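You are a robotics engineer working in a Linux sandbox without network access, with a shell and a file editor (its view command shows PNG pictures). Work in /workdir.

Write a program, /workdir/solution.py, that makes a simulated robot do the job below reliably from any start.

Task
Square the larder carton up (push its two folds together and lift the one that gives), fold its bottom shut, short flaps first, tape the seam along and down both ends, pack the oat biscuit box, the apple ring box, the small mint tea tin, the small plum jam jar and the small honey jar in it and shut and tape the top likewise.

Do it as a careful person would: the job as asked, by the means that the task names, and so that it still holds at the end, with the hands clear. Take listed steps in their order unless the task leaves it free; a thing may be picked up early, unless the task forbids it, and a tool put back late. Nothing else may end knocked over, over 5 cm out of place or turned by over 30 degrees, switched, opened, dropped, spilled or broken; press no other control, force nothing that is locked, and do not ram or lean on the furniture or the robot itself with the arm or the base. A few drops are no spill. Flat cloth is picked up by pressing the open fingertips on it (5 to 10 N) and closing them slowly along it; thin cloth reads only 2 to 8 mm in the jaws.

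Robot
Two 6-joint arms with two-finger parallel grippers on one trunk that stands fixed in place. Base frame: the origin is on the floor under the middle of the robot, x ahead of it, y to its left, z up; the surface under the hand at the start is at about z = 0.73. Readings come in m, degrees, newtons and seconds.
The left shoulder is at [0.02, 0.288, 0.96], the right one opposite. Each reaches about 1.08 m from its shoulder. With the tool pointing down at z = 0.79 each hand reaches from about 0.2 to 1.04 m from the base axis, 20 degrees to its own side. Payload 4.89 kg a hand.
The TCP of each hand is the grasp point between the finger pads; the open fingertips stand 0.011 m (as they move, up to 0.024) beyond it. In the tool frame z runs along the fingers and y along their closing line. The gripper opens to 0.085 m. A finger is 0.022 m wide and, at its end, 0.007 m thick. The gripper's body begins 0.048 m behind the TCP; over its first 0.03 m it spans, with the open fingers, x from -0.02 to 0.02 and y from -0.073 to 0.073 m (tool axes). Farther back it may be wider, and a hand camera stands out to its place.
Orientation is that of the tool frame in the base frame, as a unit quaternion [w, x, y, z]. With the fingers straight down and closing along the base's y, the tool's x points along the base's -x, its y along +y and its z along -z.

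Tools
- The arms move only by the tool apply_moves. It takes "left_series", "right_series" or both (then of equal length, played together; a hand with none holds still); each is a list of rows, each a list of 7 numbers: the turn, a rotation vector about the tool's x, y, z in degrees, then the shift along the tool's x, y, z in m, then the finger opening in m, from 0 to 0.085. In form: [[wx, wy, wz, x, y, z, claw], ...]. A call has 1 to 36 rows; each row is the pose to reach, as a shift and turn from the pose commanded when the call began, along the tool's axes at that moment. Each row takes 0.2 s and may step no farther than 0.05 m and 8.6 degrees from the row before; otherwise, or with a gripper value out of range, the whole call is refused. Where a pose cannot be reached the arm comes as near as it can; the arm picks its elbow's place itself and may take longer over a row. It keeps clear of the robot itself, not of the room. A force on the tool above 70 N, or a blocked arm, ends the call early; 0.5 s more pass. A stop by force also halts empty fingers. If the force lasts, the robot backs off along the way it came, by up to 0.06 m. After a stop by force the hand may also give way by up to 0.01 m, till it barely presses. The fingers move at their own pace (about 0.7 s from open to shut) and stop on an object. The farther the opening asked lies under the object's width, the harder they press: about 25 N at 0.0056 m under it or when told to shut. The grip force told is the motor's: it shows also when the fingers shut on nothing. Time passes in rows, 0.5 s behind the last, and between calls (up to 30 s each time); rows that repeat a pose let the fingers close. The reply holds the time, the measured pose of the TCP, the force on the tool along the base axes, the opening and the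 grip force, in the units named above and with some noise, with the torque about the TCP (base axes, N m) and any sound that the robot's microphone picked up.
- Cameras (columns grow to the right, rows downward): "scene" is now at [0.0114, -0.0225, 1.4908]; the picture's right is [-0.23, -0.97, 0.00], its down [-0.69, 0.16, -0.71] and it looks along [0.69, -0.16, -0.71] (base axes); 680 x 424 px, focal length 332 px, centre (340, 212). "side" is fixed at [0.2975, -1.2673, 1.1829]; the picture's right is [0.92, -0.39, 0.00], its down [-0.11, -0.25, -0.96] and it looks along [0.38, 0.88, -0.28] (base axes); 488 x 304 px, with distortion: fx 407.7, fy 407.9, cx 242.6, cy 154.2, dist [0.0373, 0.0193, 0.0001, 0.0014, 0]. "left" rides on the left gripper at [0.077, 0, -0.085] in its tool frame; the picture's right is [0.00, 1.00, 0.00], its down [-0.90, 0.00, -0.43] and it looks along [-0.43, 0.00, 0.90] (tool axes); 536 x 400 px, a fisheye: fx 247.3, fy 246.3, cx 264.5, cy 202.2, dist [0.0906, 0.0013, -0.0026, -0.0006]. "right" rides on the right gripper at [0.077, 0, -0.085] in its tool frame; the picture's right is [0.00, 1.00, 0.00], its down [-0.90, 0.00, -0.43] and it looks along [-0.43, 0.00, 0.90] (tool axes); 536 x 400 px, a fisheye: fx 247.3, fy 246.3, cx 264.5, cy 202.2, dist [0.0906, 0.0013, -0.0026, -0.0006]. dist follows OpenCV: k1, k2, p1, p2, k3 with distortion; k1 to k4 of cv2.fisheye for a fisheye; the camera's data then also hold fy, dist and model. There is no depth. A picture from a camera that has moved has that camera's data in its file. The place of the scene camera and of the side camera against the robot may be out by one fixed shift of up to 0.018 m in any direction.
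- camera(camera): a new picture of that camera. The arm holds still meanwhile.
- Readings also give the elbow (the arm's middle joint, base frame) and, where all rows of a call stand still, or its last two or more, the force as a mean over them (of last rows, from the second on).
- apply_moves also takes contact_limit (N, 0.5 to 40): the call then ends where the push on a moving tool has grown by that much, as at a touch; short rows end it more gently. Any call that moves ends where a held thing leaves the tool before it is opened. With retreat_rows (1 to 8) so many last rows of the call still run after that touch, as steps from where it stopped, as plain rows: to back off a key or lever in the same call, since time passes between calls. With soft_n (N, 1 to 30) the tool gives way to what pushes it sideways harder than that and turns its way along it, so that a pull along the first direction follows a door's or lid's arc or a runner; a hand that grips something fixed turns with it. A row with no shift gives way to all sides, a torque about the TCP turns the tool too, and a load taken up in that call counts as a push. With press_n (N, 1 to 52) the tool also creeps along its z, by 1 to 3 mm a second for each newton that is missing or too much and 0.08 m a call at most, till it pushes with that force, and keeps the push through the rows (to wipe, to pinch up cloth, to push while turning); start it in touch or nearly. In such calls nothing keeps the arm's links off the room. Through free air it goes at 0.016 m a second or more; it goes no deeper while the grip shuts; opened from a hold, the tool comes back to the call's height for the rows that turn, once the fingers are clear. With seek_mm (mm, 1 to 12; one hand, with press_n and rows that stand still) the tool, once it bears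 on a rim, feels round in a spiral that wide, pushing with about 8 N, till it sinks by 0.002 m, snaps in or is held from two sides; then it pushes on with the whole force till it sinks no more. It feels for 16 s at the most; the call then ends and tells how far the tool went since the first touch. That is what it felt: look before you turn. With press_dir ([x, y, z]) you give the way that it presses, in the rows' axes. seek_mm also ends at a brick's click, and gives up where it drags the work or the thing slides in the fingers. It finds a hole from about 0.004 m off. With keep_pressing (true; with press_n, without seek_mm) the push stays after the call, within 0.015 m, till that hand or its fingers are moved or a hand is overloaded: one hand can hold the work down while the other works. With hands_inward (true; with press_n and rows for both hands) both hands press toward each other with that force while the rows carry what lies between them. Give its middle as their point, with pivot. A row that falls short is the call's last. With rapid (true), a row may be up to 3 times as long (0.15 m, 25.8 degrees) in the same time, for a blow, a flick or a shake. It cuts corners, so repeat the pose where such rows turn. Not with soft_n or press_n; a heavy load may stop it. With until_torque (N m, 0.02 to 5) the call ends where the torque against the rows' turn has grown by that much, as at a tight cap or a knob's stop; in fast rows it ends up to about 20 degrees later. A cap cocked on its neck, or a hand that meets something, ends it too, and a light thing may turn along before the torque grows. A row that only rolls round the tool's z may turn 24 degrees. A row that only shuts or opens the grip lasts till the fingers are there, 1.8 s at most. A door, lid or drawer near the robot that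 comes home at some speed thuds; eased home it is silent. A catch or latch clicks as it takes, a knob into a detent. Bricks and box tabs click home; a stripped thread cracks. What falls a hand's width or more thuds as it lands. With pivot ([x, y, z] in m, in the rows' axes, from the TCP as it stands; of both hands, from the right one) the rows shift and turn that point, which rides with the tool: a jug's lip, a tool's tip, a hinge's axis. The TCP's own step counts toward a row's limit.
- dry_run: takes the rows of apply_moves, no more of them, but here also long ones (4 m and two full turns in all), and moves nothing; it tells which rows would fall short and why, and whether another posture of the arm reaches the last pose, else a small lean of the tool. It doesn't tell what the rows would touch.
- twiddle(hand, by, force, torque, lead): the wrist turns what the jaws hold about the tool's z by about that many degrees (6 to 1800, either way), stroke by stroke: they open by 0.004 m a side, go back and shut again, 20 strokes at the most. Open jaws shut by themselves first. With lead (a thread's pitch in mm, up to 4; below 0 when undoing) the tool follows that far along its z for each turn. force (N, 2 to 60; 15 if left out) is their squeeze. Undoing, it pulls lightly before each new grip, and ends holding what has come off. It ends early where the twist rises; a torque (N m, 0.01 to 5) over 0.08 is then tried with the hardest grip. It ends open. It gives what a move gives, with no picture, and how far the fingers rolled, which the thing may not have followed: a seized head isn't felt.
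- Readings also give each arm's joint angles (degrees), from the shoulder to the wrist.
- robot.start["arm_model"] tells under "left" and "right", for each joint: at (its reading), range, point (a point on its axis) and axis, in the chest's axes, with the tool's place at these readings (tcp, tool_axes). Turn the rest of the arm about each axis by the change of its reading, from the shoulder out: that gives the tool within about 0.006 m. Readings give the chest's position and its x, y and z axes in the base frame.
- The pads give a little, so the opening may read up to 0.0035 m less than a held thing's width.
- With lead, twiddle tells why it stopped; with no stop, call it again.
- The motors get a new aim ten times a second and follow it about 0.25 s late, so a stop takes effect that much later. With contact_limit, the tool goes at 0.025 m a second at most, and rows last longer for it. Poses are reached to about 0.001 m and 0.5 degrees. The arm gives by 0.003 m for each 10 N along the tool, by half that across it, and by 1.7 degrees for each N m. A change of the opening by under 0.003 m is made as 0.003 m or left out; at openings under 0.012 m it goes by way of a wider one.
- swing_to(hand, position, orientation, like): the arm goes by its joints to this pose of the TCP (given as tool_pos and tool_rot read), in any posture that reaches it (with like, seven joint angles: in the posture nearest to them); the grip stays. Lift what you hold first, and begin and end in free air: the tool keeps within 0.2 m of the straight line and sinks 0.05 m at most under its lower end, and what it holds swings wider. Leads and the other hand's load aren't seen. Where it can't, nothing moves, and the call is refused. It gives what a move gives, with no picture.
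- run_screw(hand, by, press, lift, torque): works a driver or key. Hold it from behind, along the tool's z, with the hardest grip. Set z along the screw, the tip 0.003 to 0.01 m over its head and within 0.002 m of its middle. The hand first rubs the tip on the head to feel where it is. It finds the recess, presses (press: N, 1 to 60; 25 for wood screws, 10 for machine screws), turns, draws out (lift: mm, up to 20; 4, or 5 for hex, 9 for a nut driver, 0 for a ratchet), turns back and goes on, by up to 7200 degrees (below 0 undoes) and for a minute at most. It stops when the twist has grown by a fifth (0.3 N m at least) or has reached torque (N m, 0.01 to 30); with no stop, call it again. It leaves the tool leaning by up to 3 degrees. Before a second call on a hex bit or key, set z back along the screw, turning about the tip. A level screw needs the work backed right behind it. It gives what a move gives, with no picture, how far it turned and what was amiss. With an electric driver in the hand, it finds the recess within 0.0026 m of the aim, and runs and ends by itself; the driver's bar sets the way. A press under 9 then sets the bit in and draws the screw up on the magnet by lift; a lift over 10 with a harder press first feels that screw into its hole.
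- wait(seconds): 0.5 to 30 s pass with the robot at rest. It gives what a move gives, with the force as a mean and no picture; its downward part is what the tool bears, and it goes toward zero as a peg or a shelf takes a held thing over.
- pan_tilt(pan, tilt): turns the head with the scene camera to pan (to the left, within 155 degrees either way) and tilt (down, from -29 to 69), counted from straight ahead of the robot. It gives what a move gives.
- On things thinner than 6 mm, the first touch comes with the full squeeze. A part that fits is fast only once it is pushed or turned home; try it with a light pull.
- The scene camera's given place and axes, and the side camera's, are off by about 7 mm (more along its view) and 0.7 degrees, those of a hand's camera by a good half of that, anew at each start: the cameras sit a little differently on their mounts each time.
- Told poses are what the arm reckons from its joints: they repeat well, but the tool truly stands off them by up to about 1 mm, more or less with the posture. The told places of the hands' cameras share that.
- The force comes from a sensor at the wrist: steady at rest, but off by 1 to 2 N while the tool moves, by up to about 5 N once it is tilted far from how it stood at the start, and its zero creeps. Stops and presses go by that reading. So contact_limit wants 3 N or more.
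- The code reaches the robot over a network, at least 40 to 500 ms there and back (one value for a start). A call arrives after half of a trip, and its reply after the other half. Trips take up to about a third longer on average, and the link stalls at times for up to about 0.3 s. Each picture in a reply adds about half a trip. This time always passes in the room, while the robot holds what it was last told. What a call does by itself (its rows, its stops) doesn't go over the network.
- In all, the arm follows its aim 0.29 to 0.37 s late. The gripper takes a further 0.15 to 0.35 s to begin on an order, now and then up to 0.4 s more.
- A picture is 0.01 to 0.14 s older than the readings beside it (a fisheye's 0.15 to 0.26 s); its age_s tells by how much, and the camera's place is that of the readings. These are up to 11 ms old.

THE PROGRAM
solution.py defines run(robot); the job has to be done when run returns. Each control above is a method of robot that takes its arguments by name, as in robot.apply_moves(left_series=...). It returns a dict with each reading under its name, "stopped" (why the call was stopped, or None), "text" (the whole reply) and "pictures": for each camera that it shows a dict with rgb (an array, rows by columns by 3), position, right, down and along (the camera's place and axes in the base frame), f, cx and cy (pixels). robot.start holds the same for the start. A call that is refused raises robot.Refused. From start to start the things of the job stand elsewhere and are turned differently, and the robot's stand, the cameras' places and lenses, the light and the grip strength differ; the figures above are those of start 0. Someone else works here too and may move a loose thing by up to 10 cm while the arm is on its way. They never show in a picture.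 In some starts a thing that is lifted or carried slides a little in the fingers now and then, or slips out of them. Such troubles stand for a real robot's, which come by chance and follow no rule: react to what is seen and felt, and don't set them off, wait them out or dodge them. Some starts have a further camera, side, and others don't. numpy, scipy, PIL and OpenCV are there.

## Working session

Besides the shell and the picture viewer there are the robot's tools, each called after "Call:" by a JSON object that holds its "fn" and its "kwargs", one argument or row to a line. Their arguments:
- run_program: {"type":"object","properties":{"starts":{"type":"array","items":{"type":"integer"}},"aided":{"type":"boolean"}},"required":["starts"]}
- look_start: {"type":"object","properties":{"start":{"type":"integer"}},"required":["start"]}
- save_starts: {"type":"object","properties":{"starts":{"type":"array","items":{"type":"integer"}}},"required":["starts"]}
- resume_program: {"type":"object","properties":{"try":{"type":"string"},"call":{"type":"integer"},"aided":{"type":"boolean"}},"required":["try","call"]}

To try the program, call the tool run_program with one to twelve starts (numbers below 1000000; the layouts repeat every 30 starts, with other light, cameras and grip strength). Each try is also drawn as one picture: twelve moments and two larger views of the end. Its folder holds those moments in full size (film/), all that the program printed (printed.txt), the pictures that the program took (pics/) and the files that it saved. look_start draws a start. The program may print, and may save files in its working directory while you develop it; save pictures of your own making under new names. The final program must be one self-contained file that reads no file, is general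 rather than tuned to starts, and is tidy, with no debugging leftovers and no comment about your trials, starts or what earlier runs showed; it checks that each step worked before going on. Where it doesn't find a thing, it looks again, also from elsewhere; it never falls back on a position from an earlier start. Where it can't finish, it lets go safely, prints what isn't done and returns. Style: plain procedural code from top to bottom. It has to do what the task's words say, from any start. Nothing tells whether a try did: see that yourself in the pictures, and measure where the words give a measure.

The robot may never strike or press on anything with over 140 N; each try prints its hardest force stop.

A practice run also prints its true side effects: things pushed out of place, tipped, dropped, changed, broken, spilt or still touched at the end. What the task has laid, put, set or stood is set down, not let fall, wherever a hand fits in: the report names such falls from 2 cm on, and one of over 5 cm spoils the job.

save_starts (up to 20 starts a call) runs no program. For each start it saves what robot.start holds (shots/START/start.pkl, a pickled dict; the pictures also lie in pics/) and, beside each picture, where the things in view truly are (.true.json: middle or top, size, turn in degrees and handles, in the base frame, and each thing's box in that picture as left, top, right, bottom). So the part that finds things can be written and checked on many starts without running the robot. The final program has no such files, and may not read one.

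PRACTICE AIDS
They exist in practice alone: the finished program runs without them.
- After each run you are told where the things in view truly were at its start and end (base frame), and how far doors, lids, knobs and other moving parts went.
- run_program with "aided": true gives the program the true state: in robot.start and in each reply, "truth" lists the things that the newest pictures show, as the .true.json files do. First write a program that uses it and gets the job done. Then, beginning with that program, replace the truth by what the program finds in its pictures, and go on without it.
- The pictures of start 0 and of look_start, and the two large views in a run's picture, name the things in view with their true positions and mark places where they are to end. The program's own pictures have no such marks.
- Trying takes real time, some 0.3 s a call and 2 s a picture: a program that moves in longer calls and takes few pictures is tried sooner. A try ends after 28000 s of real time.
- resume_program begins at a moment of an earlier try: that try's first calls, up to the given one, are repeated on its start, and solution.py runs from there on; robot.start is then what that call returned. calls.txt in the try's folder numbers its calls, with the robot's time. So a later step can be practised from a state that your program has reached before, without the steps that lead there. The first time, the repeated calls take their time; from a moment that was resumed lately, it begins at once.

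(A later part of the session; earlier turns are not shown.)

```bash
cd /workdir; cat src/b_sight.py src/c_find.py
```

```text
# ---------------------------------------------------------------- sight

def within(values, low, high, soft):
    return np.clip(np.minimum(values - low, high - values) / soft + 0.5, 0, 1).astype(np.float32)


def develop(picture):
    """A picture's camera data and colour layers. Colours count relative to the green table."""
    rgb = np.log(cv2.GaussianBlur(picture['rgb'].astype(np.float32), (0, 0), 0.7) + 4)
    red, blue, light = rgb[..., 0] - rgb[..., 1], rgb[..., 2] - rgb[..., 1], rgb[..., 1]
    green = (red < 0.02) & (red > -0.3) & (blue < -0.12) & (blue > -0.45) & (light > 3.6)
    usual = [np.median(layer[green]) for layer in (red, blue, light)] if green.sum() > 1500 else (-0.12, -0.26, 5.0)
    red, blue, light = red - usual[0], blue - usual[1], light - usual[2]
    lit = within(light, -1.7, 9, 0.4)
    table = within(red, -0.2, 0.13, 0.06) * within(blue, -0.2, 0.13, 0.06) * lit
    mint = within(red, -9, -0.12, 0.08) * within(light, -2.5, 9, 0.4)
    scarlet = within(red + blue, 0.6, 9, 0.2) * within(light + red, 0.1, 9, 0.2)
    wood = within(red, 0.08, 0.62, 0.06) * within(blue, 0.25 * light - 0.17, 0.11, 0.08) * within(light, -9, -0.05, 0.1)
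    return {
        'eye': A(picture['position'], float),
        'axes': np.column_stack([picture['right'], picture['down'], picture['along']]),
        'focal': (picture['f'], picture.get('fy', picture['f'])),
        'centre': (picture['cx'], picture['cy']),
        'fisheye': picture['dist'] if picture.get('model') == 'fisheye' else None,
        'table': table,
        'goods': np.clip(1 - table - wood + mint, 0, 1),
        'card': within(red, 0.16, 0.65, 0.2) * within(blue, -0.7, 0.07, 0.14) * lit,
        'blue': within(blue - red, 0.42, 9, 0.3) * lit,
        'orange': np.clip(2 * (red - blue), 0, 2.2).astype(np.float32) * lit,
        'tape': within(blue, -9, -0.22, 0.1) * within(red, 0.4, 1.2, 0.1),
        'red': scarlet,
        'ruddy': within(red, 0.7, 9, 0.1),
        'yellow': within(blue - 0.25 * light, -9, -0.25, 0.1) * within(red, 0.15, 0.7, 0.1),
        'green': mint,
        'label': within(red + blue, -9, 0.6, 0.2),
        'white': within(blue, 0.08, 0.5, 0.06) * within(light, 0.15, 9, 0.1),
        'bright': (3 * light + 1.5 * red).astype(np.float32),
    }


def remounted(view, error):
    """The view with its camera shifted and turned on its mount."""
    return dict(view, eye=view['eye'] + view['axes'] @ error[:3],
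                axes=view['axes'] @ Rotation.from_rotvec(error[3:], degrees=True).as_matrix())


def snap(camera):
    view = remounted(develop(STATE['robot'].camera(camera=camera)['pictures'][camera]), STATE['mount'][camera])
    return dict(view, eye=view['eye'] + STATE['scene shift']) if camera == 'scene' else view


def look(hand, target, height, swivel=35):
    """Bring a hand's camera over a point, as nearly as the arm reaches, and take a picture."""
    out = level(target - BASE[hand])

    def aim(pull):
        eye = target + UP * height - out * pull
        axes = frame(target - eye, rot(UP, -swivel * np.sign(BASE[hand][1])) @ out) @ rot(Y, 10)
        return eye - axes @ CAMERA_IN_TOOL, axes, OPEN
    travel(hand, first_in_reach(hand, map(aim, np.arange(0, 0.5, 0.02)), lambda a: [a]))
    return snap(hand)


def pixels(view, points):
    seen = (points - view['eye']).astype(np.float32) @ view['axes'].astype(np.float32)
    if view['fisheye'] is None:
        scale = 1 / np.maximum(seen[..., 2], 1e-3)
    else:
        off = np.hypot(seen[..., 0], seen[..., 1]) + 1e-9
        angle = np.arctan2(off, seen[..., 2])
        scale = angle * np.polyval([*view['fisheye'][::-1], 1], angle * angle) / off
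    return [(view['centre'][i] + view['focal'][i] * scale * seen[..., i]).astype(np.float32) for i in (0, 1)]


def sample(view, layer, points):
    """A layer's values where these points appear; nan outside the picture."""
    columns, rows = pixels(view, points.reshape(-1, points.shape[-2], 3))
    return cv2.remap(view[layer], columns, rows, cv2.INTER_LINEAR, borderValue=np.nan).reshape(points.shape[:-1])


def outline(view, parts, gap, count):
    """About count points so many pixels inside and outside the outline that these convex parts show together."""
    ahead = unit(parts[0].mean(0) - view['eye'])
    across = frame(ahead, view['axes'][:, 0])[:, :2]
    hulls = []
    for rays in (part - view['eye'] for part in parts):
        hulls.append(rays[cv2.convexHull((rays @ across / (rays @ ahead)[:, None]).astype(np.float32), returnPoints=False).ravel()])
    first, second = np.vstack(hulls), np.vstack([np.roll(hull, -1, 0) for hull in hulls])
    outward = np.cross(second, first)
    spans = np.linalg.norm(outward, axis=1) + 1e-12
    outward /= spans[:, None]
    run = np.append(0, np.cumsum(spans / np.sum(first * second, axis=1)))
    at = (np.arange(count * len(parts)) + 0.5) / (count * len(parts)) * run[-1]
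    edge = np.searchsorted(run, at) - 1
    points = first[edge] + (second - first)[edge] * ((at - run[edge]) / np.diff(run)[edge])[:, None]
    step = outward[edge] * gap / view['focal'][0] * np.linalg.norm(points, axis=1)[:, None]
    starts = np.cumsum([0] + [len(hull) for hull in hulls[:-1]])
    shown = (np.maximum.reduceat((points + step) @ outward.T, starts, axis=1) > 0).all(1)
    return view['eye'] + (points - step)[shown], view['eye'] + (points + step)[shown]


def agreement(view, body, pose, gap=3, count=160, shifts=0):
    """How well a body, {layer: convex parts}, matches the picture at this pose: up to 1."""
    scores = []
    for layer, parts in body.items():
        inside, outside = (sample(view, layer, rim + shifts) for rim in outline(view, [placed(part, pose) for part in parts], gap, count))
        scores.append(np.nan_to_num(np.clip(inside - outside, -0.3, 1)).mean(-1))
    return np.mean(scores, axis=0)


def polish(score, start, steps):
    size = len(steps)
    options = {'initial_simplex': np.vstack([np.zeros(size), np.eye(size)]), 'xatol': 0.04, 'adaptive': True}
    best = minimize(lambda v: -score(start + v * A(steps)), np.zeros(size), method='Nelder-Mead', options=options)
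    return start + best.x * A(steps)


def search(view, body, guess, span, turn, step):
    """The best pose of a body within span and turn of a guess, and its agreement."""
    pose = A(guess, float)
    corners = corners_of(body)
    size = np.hypot(corners[:, 0], corners[:, 1]).max()
    pixel = np.linalg.norm(placed(corners, pose).mean(0) - view['eye']) / view['focal'][0]
    for _ in range(2):
        line = np.arange(-span, span + step / 2, step)
        shifts = box(line, line, [0])
        yaws = pose[2] + np.linspace(-turn, turn, 2 * int(np.radians(turn) * size / step / 1.5 + 0.5) + 1)
        scores = A([agreement(view, body, [*pose[:2], yaw], max(1.5, step / pixel), 40, shifts[:, None]) for yaw in yaws])
        i, j = np.unravel_index(scores.argmax(), scores.shape)
        pose = np.append(pose[:2] + shifts[j, :2], yaws[i])
        span, turn, step = 2 * step, min(turn, np.degrees(3 * step / size)), step / 2
    pose = polish(lambda p: agreement(view, body, p, 1.5), pose, [0.002, 0.002, np.degrees(0.002 / size)])
    return pose, agreement(view, body, pose)


# ---------------------------------------------------------------- the things' shapes

def box(xs, ys, zs):
    return np.stack(np.meshgrid(xs, ys, zs, indexing='ij'), -1).reshape(-1, 3).astype(float)


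def slab(half_x, half_y, *heights):
    return box([-half_x, half_x], [-half_y, half_y], heights)


def disc(x, y, radius, *heights):
    return A([[x + radius * cos(angle), y + radius * sin(angle), z] for angle in range(0, 360, 15) for z in heights])


def corners_of(body):
    return np.vstack([part for parts in body.values() for part in parts])


def lying_carton(angle, shut=False):
    """The carton on a long wall, its short walls raised by this angle; origin under that wall."""
    near, far = LONG_CREASE + FLAP, LONG_CREASE + (CARD if shut else FLAP)
    half = HALF_X + CARD * sin(angle)
    lower = box([-half, half], [-near, far], [0, CARD])
    return {'card': [np.vstack([lower, lower + [2 * HALF_Y * cos(angle), 0, 2 * HALF_Y * sin(angle) + CARD]])]}


def standing_carton(end, skew=0, far=0, near=0, left=0, right=0):
    """The carton with that end up, skewed and with its short and long flaps folded by these angles."""
    middle = MIDDLE[end] - TABLE
    parts = [slab(HALF_X, HALF_Y, 0, 2 * CARD)] if end == 'top' else []
    for side, short, long in ((1, far, left), (-1, near, right)):
        parts += [part * [side, side, 1] for part in (
            box([HALF_X, HALF_X + CARD], [-HALF_Y, HALF_Y], [0, middle + SHORT_CREASE]),
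            box([-HALF_X, HALF_X], [HALF_Y, HALF_Y + CARD], [0, middle + LONG_CREASE]),
            box([0, CARD], [CARD - HALF_Y, HALF_Y - CARD], [0, FLAP]) @ rot(Y, short) + [HALF_X, 0, middle + SHORT_CREASE],
            box([-HALF_X, HALF_X], [0, CARD], [0, FLAP]) @ rot(X, -long) + [0, HALF_Y, middle + LONG_CREASE])]
    return {'card': [part @ [[1, 0, 0], [sin(skew), cos(skew), 0], [0, 0, 1]] for part in parts]}


FLAT_CARTON = {'card': [np.vstack([box([-0.11], [-0.1255, 0.1255], [0, CARD]), box([-0.111], [-0.1215, 0.1215], [0.007]),
                                   box([0.04, 0.259], [-0.1255, 0.1255], [0.0125]), box([0.259], [-0.1215, 0.1215], [0.005])])]}
GUN = {'blue': [disc(0.036, 0.008, 0.0365, 0.0515), box([-0.153, -0.032], [-0.028, -0.006], [0.009, 0.049])],
       'orange': [disc(0.036, 0.008, 0.0545, 0.008, 0.0535)]}
TAPE_WEB = [np.vstack([disc(*ROLLER[:2], ROLLER_RADIUS, -0.024, 0.024), box([0.084], [0.033], [-0.024, 0.024])])]


def stance(name, size, turn, top=None, grip=None):
    """One way for one of the goods to stand, or to lie after a fall.

    It has a size, a turn either way that covers all its yaws, looks to know it by, and a place for the fingertips.
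    """
    length, width, height = size
    if 'jar' not in name:
        body = slab(length / 2, width / 2, 0, height)
    elif top:
        body = np.vstack([disc(0, 0, width / 2, 0, 0.045), disc(0, 0, 0.0235, height)])
    else:
        body = disc(0, 0, 0.025, -length / 2, length / 2) @ rot(Y, 90) + height / 2 * UP
    return {'name': name, 'size': A(size), 'turn': turn, 'looks': [top] * bool(top) + [{'goods': [body]}],
            'grip': grip or height - 0.018, 'aside': 0.022 if top else 0.036}


UPRIGHT = [
    stance('oat biscuit box', (0.095, 0.05, 0.042), 90, {'bright': [slab(0.0475, 0.025, 0.042)]}),
    stance('apple ring box', (0.085, 0.045, 0.05), 90, {'red': [slab(0.0425, 0.0225, 0.05)], 'label': [slab(0.0375, 0.0168, 0.05)]}),
    stance('mint tea tin', (0.051, 0.051, 0.068), 45, {'bright': [slab(0.0241, 0.0241, 0.068)]}),
    stance('plum jam jar', (0.052, 0.052, 0.062), 0, {'red': [disc(0, 0, 0.0235, 0.062)]}),
    stance('honey jar', (0.052, 0.052, 0.062), 0, {'bright': [disc(0, 0, 0.0235, 0.062)]}),
]
FALLEN = [
    stance('oat biscuit box', (0.095, 0.042, 0.05), 90, {'bright': [slab(0.0475, 0.021, 0.05)]}),
    stance('apple ring box', (0.085, 0.05, 0.045), 90, {'red': [slab(0.0425, 0.025, 0.045)], 'label': [slab(0.0375, 0.0193, 0.045)]}),
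    stance('mint tea tin', (0.068, 0.051, 0.051), 90),
    stance('plum jam jar', (0.062, 0.052, 0.052), 90, grip=0.019),
    stance('honey jar', (0.062, 0.052, 0.052), 90, grip=0.019),
]


def on_stand(looks, stand):
    return {layer: [part + stand * UP for part in parts] for layer, parts in looks.items()}


def hue_of(view, thing):
    """The most telling colour that shows where the thing is taken to be."""
    corners = placed(corners_of(thing['looks'][-1]), thing['pose'], TABLE + thing['stand'])
    inside = corners.mean(0) + (corners - corners.mean(0)) * np.linspace(0.2, 0.9, 12)[:, None, None]
    return next((hue for hue in ('ruddy', 'green', 'yellow') if np.nan_to_num(sample(view, hue, inside)).mean() > 0.06), None)


def match(view, thing, looks, near, span, turn):
    """The thing where these looks fit best: with its pose, the height of what it stands on, and the agreement."""
    pose, _ = search(view, on_stand(looks, thing.get('stand', BOARD / 2)), near, span, turn, 0.004)
    ring = placed(disc(0, 0, thing['size'][0] / 2 + 0.012, 0), pose)
    stand = thing.get('stand', BOARD * (np.nansum(sample(view, 'table', ring)) < 0.55 * np.nansum(1 - sample(view, 'goods', ring))))
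    pose, score = search(view, on_stand(looks, stand), pose, 0.008, min(turn, 4), 0.002)
    thing = dict(thing, pose=pose * [1, 1, turn > 0], stand=stand)
    coloured = hue_of(view, thing) == HUES[thing['name']]
    return dict(thing, coloured=coloured, score=score * (coloured or 'goods' not in looks))


def blotted(view, points):
    """The view with the convex body of these points taken out of the goods' layers."""
    rim = cv2.convexHull(np.column_stack(pixels(view, outline(view, [points], 2, 40)[1])).astype(np.int32))
    return dict(view, **{layer: cv2.fillConvexPoly(view[layer].copy(), rim, float('nan')) for layer in ('red', 'label', 'bright', 'goods')})


def find_goods(view, names, near):
    """{name: thing}, the best matches first: of the upright tops, then, with those blotted out, of all stances and looks."""
    found = {}
    for least, stances, count in ((0.87, UPRIGHT, 1), (0.58, UPRIGHT + FALLEN, 2)):
        things = [match(view, way, looks, [*near[:2], 0], 0.22, way['turn'])
                  for way in stances if way['name'] in names and way['name'] not in found for looks in way['looks'][:count]]
        for thing in sorted(things, key=lambda thing: -thing['score']):
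            taken = any(name == thing['name'] or apart(thing, other) < 0.04 for name, other in found.items())
            if thing['score'] > least and not taken and distance_to(STATE['table']['top'] & ~STATE['table']['leaflet'], thing['pose']) < 0.03:
                found[thing['name']] = thing
                view = blotted(view, placed(corners_of(thing['looks'][0]), thing['pose'], TABLE + thing['stand']))
    return found


def apart(thing, other):
    return np.linalg.norm(thing['pose'][:2] - other['pose'][:2])


# ---------------------------------------------------------------- finding things

def scene_views():
    """Pictures from the head with the arms out of the way: as it stands, then turned aside."""
    park('left', 'right')
    yield snap('scene')
    for pan in (-35, 10, -15):
        STATE['robot'].pan_tilt(pan=pan, tilt=45)
        yield snap('scene')


def find_on_table(name, body, yaw, turn):
    for view in scene_views():
        poses = [search(view, body, [0.8, y, yaw], 0.3, turn, 0.012) for y in (-0.6, -0.1)]
        pose, score = max(poses, key=lambda found: found[1])
        if score > 0.55:
            return pose
    raise Failed(f'the {name} is not to be seen')


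def fit_carton(view, shape, angles):
    fit = np.append(search(view, shape(*angles), STATE['carton'], 0.12, 24, 0.008)[0], angles)
    for gap in (10, 5, 2):
        fit = polish(lambda v: agreement(view, shape(*v[3:]), v, gap, 60) - 1e-5 * np.sum((v[3:] - angles) ** 2),
                     fit, gap * A([8e-4, 8e-4, 0.3] + [1] * len(angles)))
    return agreement(view, shape(*fit[3:]), fit), fit


def find_carton(shape, *states):
    """Look for the carton near where it last was. Each state is a guess at its shape's angles. Gives pose and angles."""
    states = states or [()]
    corners = corners_of(shape(*states[0]))
    top = corners[:, 2].max()
    for swivel in (35, -80, 150):
        middle = placed((corners.min(0) + corners.max(0)) * [0.5, 0.5, 0], STATE['carton'], TABLE + top)
        view = look('right', middle, 0.34 - 0.45 * top, swivel)
        score, fit = max((fit_carton(view, shape, angles) for angles in states), key=lambda found: found[0])
        note('carton', fit, score, view=view, body=shape(*fit[3:]))
        if score > 0.55:
            moved = np.linalg.norm(fit[:2] - STATE['carton'][:2])
            STATE['carton'] = fit[:3]
            if moved < 0.05:
                return fit[:3], fit[3:]
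    raise Failed('the carton is not as expected')


def calibrate():
    """Find how the right camera sits on its mount from three views of the flat carton."""
    for _ in range(3):
        guess = find_on_table('flat carton', FLAT_CARTON, -90, 90)
        STATE['mount']['right'] = np.zeros(6)
        views = [look('right', placed([0.074, 0, 0], guess), height, swivel) for swivel, height in ((175, 0.38), (-80, 0.36), (35, 0.31))]
        singly = [search(view, FLAT_CARTON, guess, 0.04, 6, 0.008) for view in views]
        fit = np.append(np.mean([pose for pose, _ in singly], 0), np.zeros(6))

        def together(v, gap):
            return [agreement(remounted(view, v[3:]), FLAT_CARTON, v[:3], gap) for view in views]
        for gap in (8, 4, 2):
            fit = polish(lambda v: sum(together(v, gap)), fit, gap * A([7e-4, 7e-4, 0.2] + [7e-4] * 3 + [0.13] * 3))
        note('calibration', fit[:3], fit[3:6] * 1000, fit[6:], together(fit, 3), [s for _, s in singly])
        if all(score > max(0.35, 0.85 * alone) for score, (_, alone) in zip(together(fit, 3), singly)) and np.abs(fit[3:6]).max() < 0.02:
            STATE['carton'], STATE['mount']['right'] = fit[:3], fit[3:]
            STATE['scene shift'] = STATE['scene shift'] + np.append(fit[:2] - guess[:2], 0)
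            return
    raise Failed('the views of the flat carton do not agree')


def table_map(view):
    """Points on the table's plane, and which of them are table top, bare table, leaflet and red goods."""
    grid = box(np.arange(0.3, 1.3, 0.01), np.arange(-0.9, 0.7, 0.01), [TABLE]).reshape(100, 160, 3)
    bare, white = (sample(view, layer, grid) > 0.5 for layer in ('table', 'white'))
    _, labels, sizes, _ = cv2.connectedComponentsWithStats(cv2.erode(bare.astype(np.uint8), np.ones((2, 2))))
    large = (labels > 0) & (sizes[labels, 4] > 0.06 * sizes[1:, 4].max())
    top = cv2.fillConvexPoly(np.zeros(bare.shape, np.uint8), cv2.convexHull(cv2.findNonZero(large.astype(np.uint8))), 1) > 0
    leaflet = cv2.morphologyEx((white & top).astype(np.uint8), cv2.MORPH_CLOSE, np.ones((9, 9)))
    leaflet = cv2.morphologyEx(leaflet, cv2.MORPH_OPEN, np.ones((9, 9))) > 0
    red = (sample(view, 'red', grid + UP * 0.06) > 0.5) & top
    return {'grid': grid, 'top': top, 'bare': bare & top, 'leaflet': leaflet, 'red': red}


def distance_to(mask, points):
    """How far these points are from the marked part of the table's map."""
    distances = cv2.distanceTransform((~mask).astype(np.uint8), cv2.DIST_L2, 5) * 0.01
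    cells = np.clip(np.round((points[..., :2] - [0.3, -0.9]) / 0.01), 0, A(mask.shape) - 1).astype(int)
    return distances[cells[..., 0], cells[..., 1]]


def choose_work_place(table, flat):
    """A pose for the standing carton: on the table, clear of other things, near both arms. Far out, it is turned to shorten the right arm's way."""
    local = (table['grid'] - [*flat[:2], 0]) @ rot(UP, flat[2])
    carton = (np.abs(local[..., 0] - 0.074) < 0.21) & (np.abs(local[..., 1]) < 0.15) & table['top']
    spots = table['grid'][table['bare'] | carton]
    foot = spots[:, None] + placed(box([-0.115, 0, 0.115], [-0.08, 0, 0.08], [0]), [0, 0, -45], 0)
    tall = spots[:, None] + placed([[0.26, 0.03, 0], [0.115, 0.14, 0], [-0.115, 0.14, 0]], [0, 0, -45], 0)
    free = distance_to(table['top'] & ~table['bare'] & ~carton, foot)
    overhang = distance_to(table['top'], foot) - distance_to(~table['top'], foot)
    stretch = np.linalg.norm(spots[:, None, :2] - BASE['left'][:2], axis=2)
    lacks = [(4, overhang + 0.02), (6, overhang), (12, 0.02 - distance_to(table['leaflet'], tall)), (4, 0.07 - free), (1.2, 0.15 - free),
             (4, spots[:, :1] - 0.84), (8, spots[:, :1] - 0.89), (2, stretch - 1.02), (8, stretch - 1.1)]
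    cost = np.linalg.norm(spots[:, :2] - [0.66, -0.17], axis=1) + sum(weight * np.maximum(0, lack).max(1) for weight, lack in lacks)
    spot = spots[cost.argmin(), :2]
    return np.append(spot, np.interp(spot[0], [0.83, 0.88], [-45, -50]))
```

```bash
cd /workdir; cat src/a_base.py src/f_pack.py src/g_run.py
```

```text
"""Square a flat carton up, shut and tape its bottom, pack five groceries, shut and tape its top.

Lengths are in metres and angles in degrees. A pose on the table is (x, y, yaw). The carton's
own x runs along its seam, away from the left arm. A hand's aim is (position, axes, opening).
"""
from functools import partial
from itertools import product

import cv2
import numpy as np
from scipy.optimize import minimize
from scipy.spatial.transform import Rotation

A = np.array
X, Y, UP = np.eye(3)
TABLE = 0.73
BOARD = 0.01
CLEAR = 1.07
OPEN = 0.085
BASE = {'left': A([0.06, 0.42, 0.96]), 'right': A([0.06, -0.42, 0.96])}
JOINT_RANGE = A([[-165, 165], [-90, 107], [18, 159], [-61, 268], [15, 165], [-172, 172]])
CAMERA_IN_TOOL = A([0.077, 0, -0.085])

# The carton: inner half sizes, flaps, and the creases' distances from the middle of the walls.
HALF_X, HALF_Y, FLAP, CARD = 0.11, 0.075, 0.075, 0.0034
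SHORT_CREASE, LONG_CREASE = 0.0465, 0.0505
MIDDLE = {'bottom': 0.8557, 'top': 0.7822}
FLOOR = TABLE + 2 * CARD

# The tape gun as it lies: x from handle to nose, z up from its middle.
GUN_MIDDLE = 0.029
GUN_GRIP = A([-0.053, -0.017, -0.002])
GUN_NOSE = A([0.153, -0.051, -0.029])
ROLLER = A([0.142, -0.051, -0.001])
ROLLER_RADIUS = 0.012
GUN_SLANT = 42
TAB = 0.058

# The goods in packing order, with their places in the carton: along the seam, and on which side of it.
PLACES = {'oat biscuit box': (-0.049, -1), 'apple ring box': (0.054, -1), 'mint tea tin': (0.0, 1),
          'plum jam jar': (-0.067, 1), 'honey jar': (0.067, 1)}
HUES = dict(zip(PLACES, ('yellow', 'ruddy', 'green', 'ruddy', 'yellow')))
LIFT = 0.09

STATE = {}


class Failed(Exception):
    """A step did not work."""


# ---------------------------------------------------------------- geometry

def unit(v):
    return A(v, float) / np.linalg.norm(v)


def level(v):
    return unit([v[0], v[1], 0])


def cos(angle):
    return np.cos(np.radians(angle))


def sin(angle):
    return np.sin(np.radians(angle))


def rot(axis, angle):
    return Rotation.from_rotvec(unit(axis) * angle, degrees=True).as_matrix()


def turn_between(first, second):
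    return Rotation.from_matrix(first.T @ second).as_rotvec(degrees=True)


def frame(fingers, camera):
    """Tool axes with the fingers along one direction and the camera toward another."""
    z = unit(fingers)
    x = unit(camera - z * np.dot(camera, z))
    return np.column_stack([x, np.cross(z, x), z])


def placed(points, pose, height=TABLE):
    return A(points, float) @ rot(UP, pose[2]).T + [pose[0], pose[1], height]


def axes_of(pose):
    return rot(UP, pose[2]).T[:2]


def tip_at(point, axes, opening=0.0, across=(0, 0)):
    """The aim that brings the fingertips, or a point across their end, to this point."""
    beyond = np.sqrt(0.05715 ** 2 - (opening / 2 - 0.0062) ** 2) - 0.0333
    return point - axes @ [*across, beyond], axes, opening


def shifted(aim, shift):
    return aim[0] + shift, aim[1], aim[2]


def joints_for(hand, position, axes):
    """The six joint angles for a tool pose, or None where the arm cannot take it."""
    side = np.sign(BASE[hand][1])
    z = axes[:, 2]
    wrist = position - 0.242 * z - BASE[hand]
    heading = np.degrees(np.arctan2(wrist[1], wrist[0]) + side * np.arcsin(min(1, 0.134 / np.hypot(*wrist[:2]))))
    out, across = rot(UP, heading).T[:2]
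    link = np.cross(across, unit(np.dot(z, across) * across - z))
    x, y = np.dot(wrist - 0.1 * link, out), wrist[2] - 0.1 * link[2]
    bend = (x * x + y * y - 0.425 ** 2 - 0.392 ** 2) / (2 * 0.425 * 0.392)
    if abs(bend) > 1:
        return None
    elbow = np.arccos(bend)
    lift = np.arctan2(x, y) - np.arctan2(0.392 * np.sin(elbow), 0.425 + 0.392 * bend)
    pitch = (lift + elbow - np.arctan2(-link[2], np.dot(link, out)) + 1.33) % (2 * np.pi) - 1.33
    roll = np.arctan2(side * np.dot(np.cross(link, axes[:, 0]), z), -np.dot(link, axes[:, 0]))
    return np.append(-side * heading, np.degrees([lift, elbow, pitch, np.arccos(-side * np.dot(z, across)), roll]))


def skeleton(hand, joints):
    """The arm's bends from the elbow to the TCP, and the tool's axes."""
    side = np.sign(BASE[hand][1])
    out, across = rot(UP, -side * joints[0]).T[:2]
    lift, forearm = joints[1], joints[1] + joints[2]
    link = cos(forearm - joints[3]) * out - sin(forearm - joints[3]) * UP
    z = -side * cos(joints[4]) * across - sin(joints[4]) * np.cross(link, across)
    limbs = [0.425 * (sin(lift) * out + cos(lift) * UP), 0.392 * (sin(forearm) * out + cos(forearm) * UP),
             -side * 0.134 * across, 0.1 * link, 0.242 * z]
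    return BASE[hand] + np.cumsum(limbs, axis=0), frame(z, rot(-side * z, joints[5]) @ -link)


def reaches(hand, *aims):
    """Whether the arm can go through these aims without a jump of its wrist."""
    before = None
    for aim in aims:
        joints = joints_for(hand, *aim[:2])
        if joints is None or np.any(joints < JOINT_RANGE[:, 0]) or np.any(joints > JOINT_RANGE[:, 1]):
            return False
        if before is not None and abs(joints[5] - before[5]) > 180:
            return False
        before = joints
    return True


def first_in_reach(hand, choices, aims_for):
    for choice in choices:
        if reaches(hand, *aims_for(choice)):
            return choice
    raise Failed(f'the {hand} hand cannot reach')


# ---------------------------------------------------------------- motion

def read_aim(hand):
    reply = STATE['reply']
    w, x, y, z = reply[hand + '_tool_rot']
    return A(reply[hand + '_tool_pos'], float), Rotation.from_quat([x, y, z, w]).as_matrix(), STATE[hand][2]


def force(hand):
    return A(STATE['reply'][hand + '_contact_force'], float)


def rows_along(way, step, turn):
    rows = [{hand: STATE[hand] for hand in way[0]}]
    for goal in way:
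        start = rows[-1]
        turns = {hand: turn_between(start[hand][1], goal[hand][1]) for hand in goal}
        count = max(max(np.linalg.norm(goal[hand][0] - start[hand][0]) / step, np.linalg.norm(turns[hand]) / turn, 1) for hand in goal)
        for share in np.linspace(0, 1, int(np.ceil(count - 1e-6)) + 1)[1:]:
            rows.append({hand: (start[hand][0] + share * (goal[hand][0] - start[hand][0]),
                                start[hand][1] @ Rotation.from_rotvec(share * turns[hand], degrees=True).as_matrix(),
                                goal[hand][2]) for hand in goal})
    return rows[1:]


def play(way, step=0.04, turn=8.0, hold=0, touch=None):
    """Take one or both hands through a list of {hand: aim}. Tells whether a touch ended it."""
    rows = rows_along(way, step, turn)
    rows += rows[-1:] * hold
    while rows:
        part, rows = rows[:36], rows[36:]
        call = {'contact_limit': touch} if touch else {}
        for hand in part[0]:
            position, axes, _ = STATE[hand]
            call[hand + '_series'] = [[*turn_between(axes, row[hand][1]).tolist(), *(axes.T @ (row[hand][0] - position)).tolist(),
                                       float(row[hand][2])] for row in part]
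        STATE['reply'] = STATE['robot'].apply_moves(**call)
        STATE.update(part[-1])
        STATE['heard'] += STATE['reply']['text'].partition('heard')[2].partition('\n')[0]
        stop = STATE['reply']['stopped']
        for hand in part[0]:
            position, axes, _ = read_aim(hand)
            slack = 0.003 if f'{hand} hand out of reach' in STATE['reply']['text'] else 0.04
            if np.linalg.norm(position - STATE[hand][0]) > slack or np.linalg.norm(turn_between(axes, STATE[hand][1])) > 10:
                stop = stop or f'the {hand} hand cannot reach'
        if stop:
            STATE.update({hand: read_aim(hand) for hand in (BASE if STATE['reply']['stopped'] else part[0])})
            if 'as much as was asked' in stop:
                return True
            if 'left the tool' not in stop:
                raise Failed(stop)
            if any(hand in stop for hand in STATE['put down']):
                STATE['put down'] = {}
                raise Failed('it slipped out of the fingers')
            done = np.argmin([sum(np.linalg.norm(row[hand][0] - STATE[hand][0]) for hand in row) for row in part])
            rows = rows_along(part[done:] + rows, step, turn)
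    return False


def move(hand, *aims, **options):
    return play([{hand: aim} for aim in aims], **options)


def nudge(hand, shift, **options):
    return move(hand, shifted(STATE[hand], shift), **options)


def set_jaws(hand, opening):
    move(hand, (*STATE[hand][:2], opening), hold=3)
    return STATE['reply'][hand + '_width']


def raised(hand, aim, height):
    """The aim brought up to a height; drawn toward the shoulder, and rolled off the wrist's stop, as far as the reach needs."""
    joints = joints_for(hand, *aim[:2])
    roll = 0 if joints is None else joints[5]
    lift = UP * max(0, height - aim[0][2])
    home = level(BASE[hand] - aim[0])
    for turn, pull in product((0, 20, -20), np.arange(0, 0.3, 0.01)):
        high = aim[0] + lift + pull * home, aim[1] @ rot(UP, turn), aim[2]
        if reaches(hand, high) and abs(joints_for(hand, *high[:2])[5] - roll) < 180:
            return high
    raise Failed(f'the {hand} hand cannot reach')


def travel(hand, aim, height=CLEAR):
    """Up, across by the joints, and down to the aim. There, in free air, any drift of the commanded pose is taken out."""
    start, end = raised(hand, STATE[hand], height), raised(hand, aim, height)
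    first, last = joints_for(hand, *start[:2]), joints_for(hand, *end[:2])
    way = [start]
    for share in np.linspace(0, 1, 120)[1:-1]:
        (*_, position), axes = skeleton(hand, first + share * (last - first))
        if np.linalg.norm(position - way[-1][0]) > 0.034 or np.linalg.norm(turn_between(way[-1][1], axes)) > 6.4:
            way.append((position, axes, aim[2]))
    move(hand, *way, end, aim, step=0.045, turn=8.4, hold=2)
    position, axes, _ = read_aim(hand)
    note('arrived', hand, (position - aim[0]) * 1000, turn_between(axes, aim[1]))
    if np.linalg.norm(position - aim[0]) > 0.0025 or np.linalg.norm(turn_between(axes, aim[1])) > 0.6:
        STATE[hand] = read_aim(hand)
        move(hand, aim, hold=2)


def parking(hand):
    return BASE[hand] * [6, 1.2, 1.15], frame(-UP, -X), OPEN


def park(*hands):
    for hand in hands:
        if np.linalg.norm(STATE[hand][0] - parking(hand)[0]) > 0.01:
            travel(hand, parking(hand))


# ---------------------------------------------------------------- packing

def over_carton(point):
    return np.all(np.abs((point[:2] - STATE['carton'][:2]) @ rot(UP, STATE['carton'][2])[:2, :2]) < [HALF_X, HALF_Y])


def glance_at_goods(names, spot, swivel):
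    """Look down on a spot and note which of these goods show there, outside the carton. Gives the first of them or None."""
    view = look('right', A([*spot[:2], TABLE + 0.06]), 0.26, swivel)
    seen = find_goods(blotted(view, placed(corners_of(standing_carton('top')), STATE['carton'])), names, spot)
    note('goods', {n: (t['pose'], t['stand'], t['size'][2], t['score']) for n, t in seen.items()})
    for name, thing in seen.items():
        if thing['score'] > 0.75 or thing['coloured'] and name not in STATE['goods']:
            STATE['goods'][name], STATE['last seen'][name] = thing, thing['pose']
    return seen.get(names[0])


def look_at_goods(names):
    """Find the first of these goods in the middle of a picture: where it last was, or else in widening rings."""
    last = STATE['last seen'][names[0]]
    rings = [last + radius * rot(UP, angle) @ X for radius in (0.17, 0.36) for angle in range(0, 360, 60)]
    for spot, swivel in [(last, 35), (last, -80)] + [(spot, 35) for spot in rings if distance_to(STATE['table']['top'], spot) < 0.02]:
        for _ in range(2):
            thing = glance_at_goods(names, spot, swivel)
            if thing is None:
                break
            if thing['score'] > (0.62 if thing['coloured'] else 0.75) and apart(thing, {'pose': spot}) < 0.05:
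                return thing
            spot = thing['pose']
    raise Failed(f'the {names[0]} is not to be seen')


def room(hand, aim, name):
    """The least gap from the hand and the arm to the table, the carton, the leaflet and the goods but this one."""
    half = aim[2] / 2
    own = np.vstack([box([-0.011, 0.011], [-half - 0.009, half + 0.009], [0.015]), box([-0.012, 0.012], [-half - 0.031, half + 0.031], [-0.028]),
                     box([-0.018, 0.018], [-0.07, 0.07], [-0.08]), box([-0.058, 0.06, 0.1], [-0.018, 0.018], [-0.088, -0.115])])
    bends = np.vstack([skeleton(hand, joints_for(hand, *aim[:2]))[0][:-1], aim[0] - 0.135 * aim[1][:, 2]])
    points = np.vstack([aim[0] + own @ aim[1].T, *np.linspace(bends[:-1], bends[1:], 8)])
    blocks = [(STATE['carton'], A([HALF_X + 0.008, HALF_Y + 0.008, 0.18]))]
    blocks += [(other['pose'], other['size'] * ([0.5, 0.5, 1] if other['turn'] else [0.45, 0.45, 1]) + other['stand'] * UP)
               for other in STATE['goods'].values() if other['name'] != name]
    gaps = [np.linalg.norm(np.maximum(np.abs((points - placed([0, 0, 0], pose)) @ rot(UP, pose[2])) - sizes, 0), axis=1) for pose, sizes in blocks]
    gaps.append(np.hypot(distance_to(STATE['table']['leaflet'], points), np.maximum(0, points[:, 2] - TABLE - 0.27)))
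    gaps.append(np.append([1] * 4, points[4:, 2] - TABLE - BOARD / 2))
    return np.min(np.min(gaps, axis=0) - 0.04 * (np.arange(len(points)) >= len(own)))


def width_of(thing, yaw):
    return thing['size'][0 if yaw % 180 else 1]


def grasp_of(thing, yaw, lean, tilt=0, slack=0.02):
    """The aim to grip a thing: leaning about the jaws' closing line, tilted across it, the jaws so much wider than it."""
    ahead = rot(UP, thing['pose'][2] + yaw) @ X
    axes = rot(ahead, tilt) @ frame(-UP, ahead) @ rot(Y, -lean)
    tips = placed([0, 0, thing['stand'] + thing['grip'] - 3e-4 * abs(tilt)], thing['pose'])
    return tip_at(tips, axes, width_of(thing, yaw))[0], axes, min(OPEN, width_of(thing, yaw) + slack)


def grips(hand, thing, leans, tilts=(0,), slacks=(0.02, 0.008), by_ends=False):
    """Each grip that is in reach and has room, the roomiest and most upright first."""
    yaws = range(0, 360, thing['turn'] * (1 if by_ends and 0.06 < thing['size'][0] < 0.07 else 2) or 15)
    ranked = []
    for grip in product(yaws, leans, tilts, slacks):
        aim = grasp_of(thing, *grip)
        if reaches(hand, aim, shifted(aim, LIFT * UP)):
            gap = room(hand, aim, thing['name'])
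            if gap > 0.25 * grip[3] - 0.001:
                awkward = 3e-4 * abs(grip[1]) + 1e-3 * abs(grip[2]) + 1e-5 * abs(joints_for(hand, *aim[:2])[5])
                ranked.append((awkward - min(gap, 0.015) - 2 * grip[3], grip))
    return [grip for _, grip in sorted(ranked)]


def packing_leans(name):
    """Leans about the jaws' closing line that keep the hand's body inside the end flaps."""
    return (12, 18, 24) if PLACES[name][0] else (-8, -13, -18)


def pick(hand, thing, grip):
    """Grip one of the goods after a last close look, boxes lightly. Gives its foot's place in the tool's axes."""
    name = thing['name']
    STATE['goods'].pop(name, None)
    travel(hand, (*shifted(grasp_of(thing, *grip), LIFT * UP)[:2], OPEN))
    view = snap(hand)
    seen = max((match(view, thing, looks, thing['pose'], 0.028, min(thing['turn'], 8)) for looks in thing['looks']), key=lambda t: t['score'])
    note('close look', name, seen['pose'], seen['pose'] - thing['pose'], seen['score'], seen['stand'], grip, view=view, body=on_stand(thing['looks'][0], seen['stand']))
    if seen['score'] < 0.5 or apart(seen, thing) > 0.02:
        raise Failed(f'the {name} is no longer where it was')
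    thing = seen if hand == 'right' else thing
    grasp = grasp_of(thing, *grip)
    move(hand, shifted(grasp, 0.035 * UP), step=0.02)
    if move(hand, grasp, step=0.005, touch=6):
        raise Failed(f'the fingers met something on the way to the {name}')
    asked = width_of(thing, grip[0]) - (0.005 if 'box' in name else 0.008)
    width = set_jaws(hand, asked)
    note('grip', width, STATE['reply'][hand + '_grip_force'])
    if not asked + 0.001 < width < asked + 0.016:
        set_jaws(hand, grasp[2])
        raise Failed(f'the {name} is not in the jaws')
    STATE['put down'] = {hand: partial(set_down, hand, name, grasp)}
    nudge(hand, LIFT * UP, step=0.015)
    return grasp[1].T @ (placed([0, 0, thing['stand']], thing['pose']) - grasp[0])


def let_go(hand, name):
    STATE['put down'], STATE['last seen'][name] = {}, STATE[hand][0]
    set_jaws(hand, STATE['reply'][hand + '_width'] + 0.008)


def set_down(hand, name, aim):
    """Carry the held thing to this aim, low where the way is free, and let go when it stands."""
    above, near = ((aim[0] + up * UP, aim[1], STATE[hand][2]) for up in (LIFT, 0.03))
    low = [row[hand] for row in rows_along([{hand: above}], 0.02, 6)]
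    if reaches(hand, STATE[hand], *low) and all(room(hand, passed, name) > 0.035 for passed in low):
        move(hand, above, near, step=0.025, hold=2)
    else:
        travel(hand, near, max(1.0, STATE[hand][0][2]))
    if not nudge(hand, -0.048 * UP, step=0.002, touch=4):
        raise Failed(f'nothing was felt under the {name}')
    let_go(hand, name)
    nudge(hand, LIFT * UP, step=0.015)


def packing_aim(thing, foot, lean, up):
    """The aim with the thing this high over its place. Low down the hand tips toward the middle, to clear the long flaps."""
    pose = STATE['carton']
    ex = axes_of(pose)[0]
    x, side = PLACES[thing['name']]
    tilt = np.interp(up, [0.09, 0.17], [thing['aside'] * 600, 0])
    axes = rot(ex, tilt * side) @ frame(-UP, ex if x <= 0 else -ex) @ rot(Y, -lean)
    y = side * (thing['aside'] + thing['grip'] * sin(tilt))
    return placed([x, y, up + thing['size'][1] / 2 * sin(tilt)], pose, FLOOR) - axes @ foot, axes, STATE['right'][2]


def put_in_carton(thing, foot, lean):
    name, aim = thing['name'], partial(packing_aim, thing, foot, lean)
    travel('right', aim(0.19), aim(0.2)[0][2])
    if move('right', *map(aim, (0.17, 0.13, 0.09, 0.012)), step=0.006, touch=6) and STATE['right'][0][2] > aim(0.035)[0][2]:
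        raise Failed(f'the {name} met something on the way into the carton')
    nudge('right', 0.003 * (PLACES[name][1] * axes_of(STATE['carton'])[1] + UP))
    touched = nudge('right', -0.033 * UP, step=0.002, touch=4)
    note('set', name, touched, STATE['right'][0] - aim(0)[0], force('right'))
    if not touched or STATE['right'][0][2] > aim(0.03)[0][2]:
        raise Failed(f'the floor was not felt under the {name}')
    let_go('right', name)
    nudge('right', 0.025 * UP, step=0.005)
    move('right', *map(aim, (0.045, 0.09, 0.13, 0.17)), step=0.02)


def move_to_bare_table(thing, table):
    """Set one of the goods down where the right hand can take it for packing. Tells whether there was a way."""
    name, pose = thing['name'], thing['pose']
    foot = box([-1, 0, 1], [-1, 1], [0]) * thing['size'] / 2
    spots = table['grid'][::2, ::2].reshape(-1, 3)
    spots = spots[(distance_to(~table['bare'], spots) > 0.05) & (np.linalg.norm(spots - BASE['right'], axis=1) < 0.97)]
    places = [A([*spot[:2], pose[2] + turn]) for spot in sorted(spots, key=lambda s: np.linalg.norm(s[:2] - pose[:2])) for turn in (0, 45, -45, 90, -90)]
    places = [place for place in places if distance_to(~table['bare'], placed(foot, place)).min() > 0.027]
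    for tilts, hand in product(((0,), (-20, 20)), ('left', 'right')):
        for grip, place in product(grips(hand, thing, range(-64, 65, 8), tilts, by_ends=True)[:12], places[:1000]):
            there = dict(thing, pose=place, stand=0)
            aim = grasp_of(there, *grip[:2])
            if reaches(hand, aim, shifted(aim, LIFT * UP)) and room(hand, aim, name) > 0.012 and all(
                    grips('right', dict(there, pose=place + [0.01, 0.01, error]), packing_leans(name), slacks=[0.02]) for error in (-5, 5)):
                pick(hand, thing, grip)
                set_down(hand, name, aim)
                STATE['goods'][name] = there
                park('left')
                return True
    return False


def make_way(thing):
    """Bring a thing within reach or, where others crowd it, move the nearest of them."""
    table = table_map(next(scene_views()))
    others = [other for other in STATE['goods'].values() if other['name'] != thing['name'] and apart(thing, other) < 0.12]
    if not any(move_to_bare_table(other, table) for other in [thing] + sorted(others, key=partial(apart, thing))):
        raise Failed(f'the {thing["name"]} cannot be gripped')


def fell_into_carton(name):
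    """Whether a thing that was last over the carton is seen in it."""
    if not over_carton(STATE['last seen'][name]):
        return False
    inside = find_goods(look('right', placed([0, 0, 0.06], STATE['carton']), 0.33), PLACES, STATE['carton'])
    return name in inside and over_carton(inside[name]['pose'])


def pack_first(names):
    for _ in range(4):
        thing = look_at_goods(names)
        for grip in grips('right', thing, packing_leans(names[0])):
            try:
                return put_in_carton(thing, pick('right', thing, grip), grip[1])
            finally:
                STATE['last seen'][names[0]] = STATE['right'][0]
        make_way(thing)
    raise Failed(f'the {names[0]} cannot be gripped for packing')


def pack(names):
    find_carton(partial(standing_carton, 'top'))
    if not fell_into_carton(names[0]):
        pack_first(names)
    STATE['goods'].pop(names[0], None)


# ---------------------------------------------------------------- the job

def survey():
    calibrate()
    STATE['gun'] = find_on_table('tape gun', GUN, 0, 180)
    STATE['table'] = table = table_map(snap('scene'))
    STATE['work'] = choose_work_place(table, STATE['carton'])
    red = table['grid'][table['red']]
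    if not len(red):
        raise Failed('the goods are not to be seen')
    STATE['last seen'] = dict.fromkeys(PLACES, min(red, key=lambda spot: np.linalg.norm(red - spot, axis=1).sum()))
    note('survey', STATE['gun'], STATE['work'], STATE['last seen']['honey jar'])


STEPS = [
    ('find the carton, the tape gun and the goods', survey),
    ('square the carton up', square_up),
    ('stand it bottom up', partial(stand_up, 'bottom')),
    ('fold the bottom shut', partial(fold_flaps, 'bottom')),
    ('tape the bottom', partial(tape, 'bottom')),
    ('tip the carton over', tip_over),
    ('stand it top up', partial(stand_up, 'top')),
    *[('pack the ' + name, partial(pack, list(PLACES)[i:])) for i, name in enumerate(PLACES)],
    ('fold the top shut', partial(fold_flaps, 'top')),
    ('tape the top', partial(tape, 'top')),
    ('take the hands away', partial(park, 'left', 'right')),
]


def begin(robot):
    STATE.update({'robot': robot, 'reply': robot.start, 'put down': {}, 'heard': '', 'tabs': set(), 'push': 43, 'shoves': [], 'goods': {},
                  'gun offset': np.zeros(3), 'scene shift': np.zeros(3), 'mount': {camera: np.zeros(6) for camera in ('scene', *BASE)}})
    for hand in BASE:
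        STATE[hand] = (None, None, OPEN)
        STATE[hand] = read_aim(hand)


def worked(name, step):
    try:
        step()
    except (Failed, STATE['robot'].Refused) as trouble:
        print(f'{name}: {trouble}')
        return False
    return True


def lower_and_open(hand):
    nudge(hand, (TABLE - STATE[hand][0][2]) * UP, step=0.005, touch=4)
    set_jaws(hand, STATE['reply'][hand + '_width'] + 0.015)


def withdraw(hand):
    if force(hand)[2] > 8:
        nudge(hand, 0.015 * UP, step=0.005)
    if STATE[hand][0][2] < CLEAR - 0.05:
        nudge(hand, 0.005 * UP - 0.03 * STATE[hand][1][:, 2], step=0.01)
    park(hand)


def swing_home(hand):
    position, axes, _ = parking(hand)
    STATE['reply'] = STATE['robot'].swing_to(hand=hand, position=position.tolist(), orientation=np.roll(Rotation.from_matrix(axes).as_quat(), 1).tolist(),
                                             like=np.insert(joints_for(hand, position, axes), 2, 0).tolist())
    STATE[hand] = read_aim(hand)


def back_off():
    """After a failure: put down what is held and take the hands away."""
    for hand in BASE:
        for _ in range(2):
            if hand in STATE['put down']:
                worked('put down', STATE['put down'][hand])
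        if STATE['put down'].pop(hand, None):
            worked('let go', partial(lower_and_open, hand))
        if not worked('take the hand away', partial(withdraw, hand)):
            worked('swing the hand away', partial(swing_home, hand))


def run(robot):
    begin(robot)
    for done, (name, step) in enumerate(STEPS):
        for _ in range(4):
            if worked(name, step):
                break
            back_off()
        else:
            print('Not done:', '; '.join(name for name, _ in STEPS[done:-1]))
            return
    print('The carton is packed and taped shut.')


def note(*args, **kw):
    pass


def checkpoint(*args, **kw):
    pass
```

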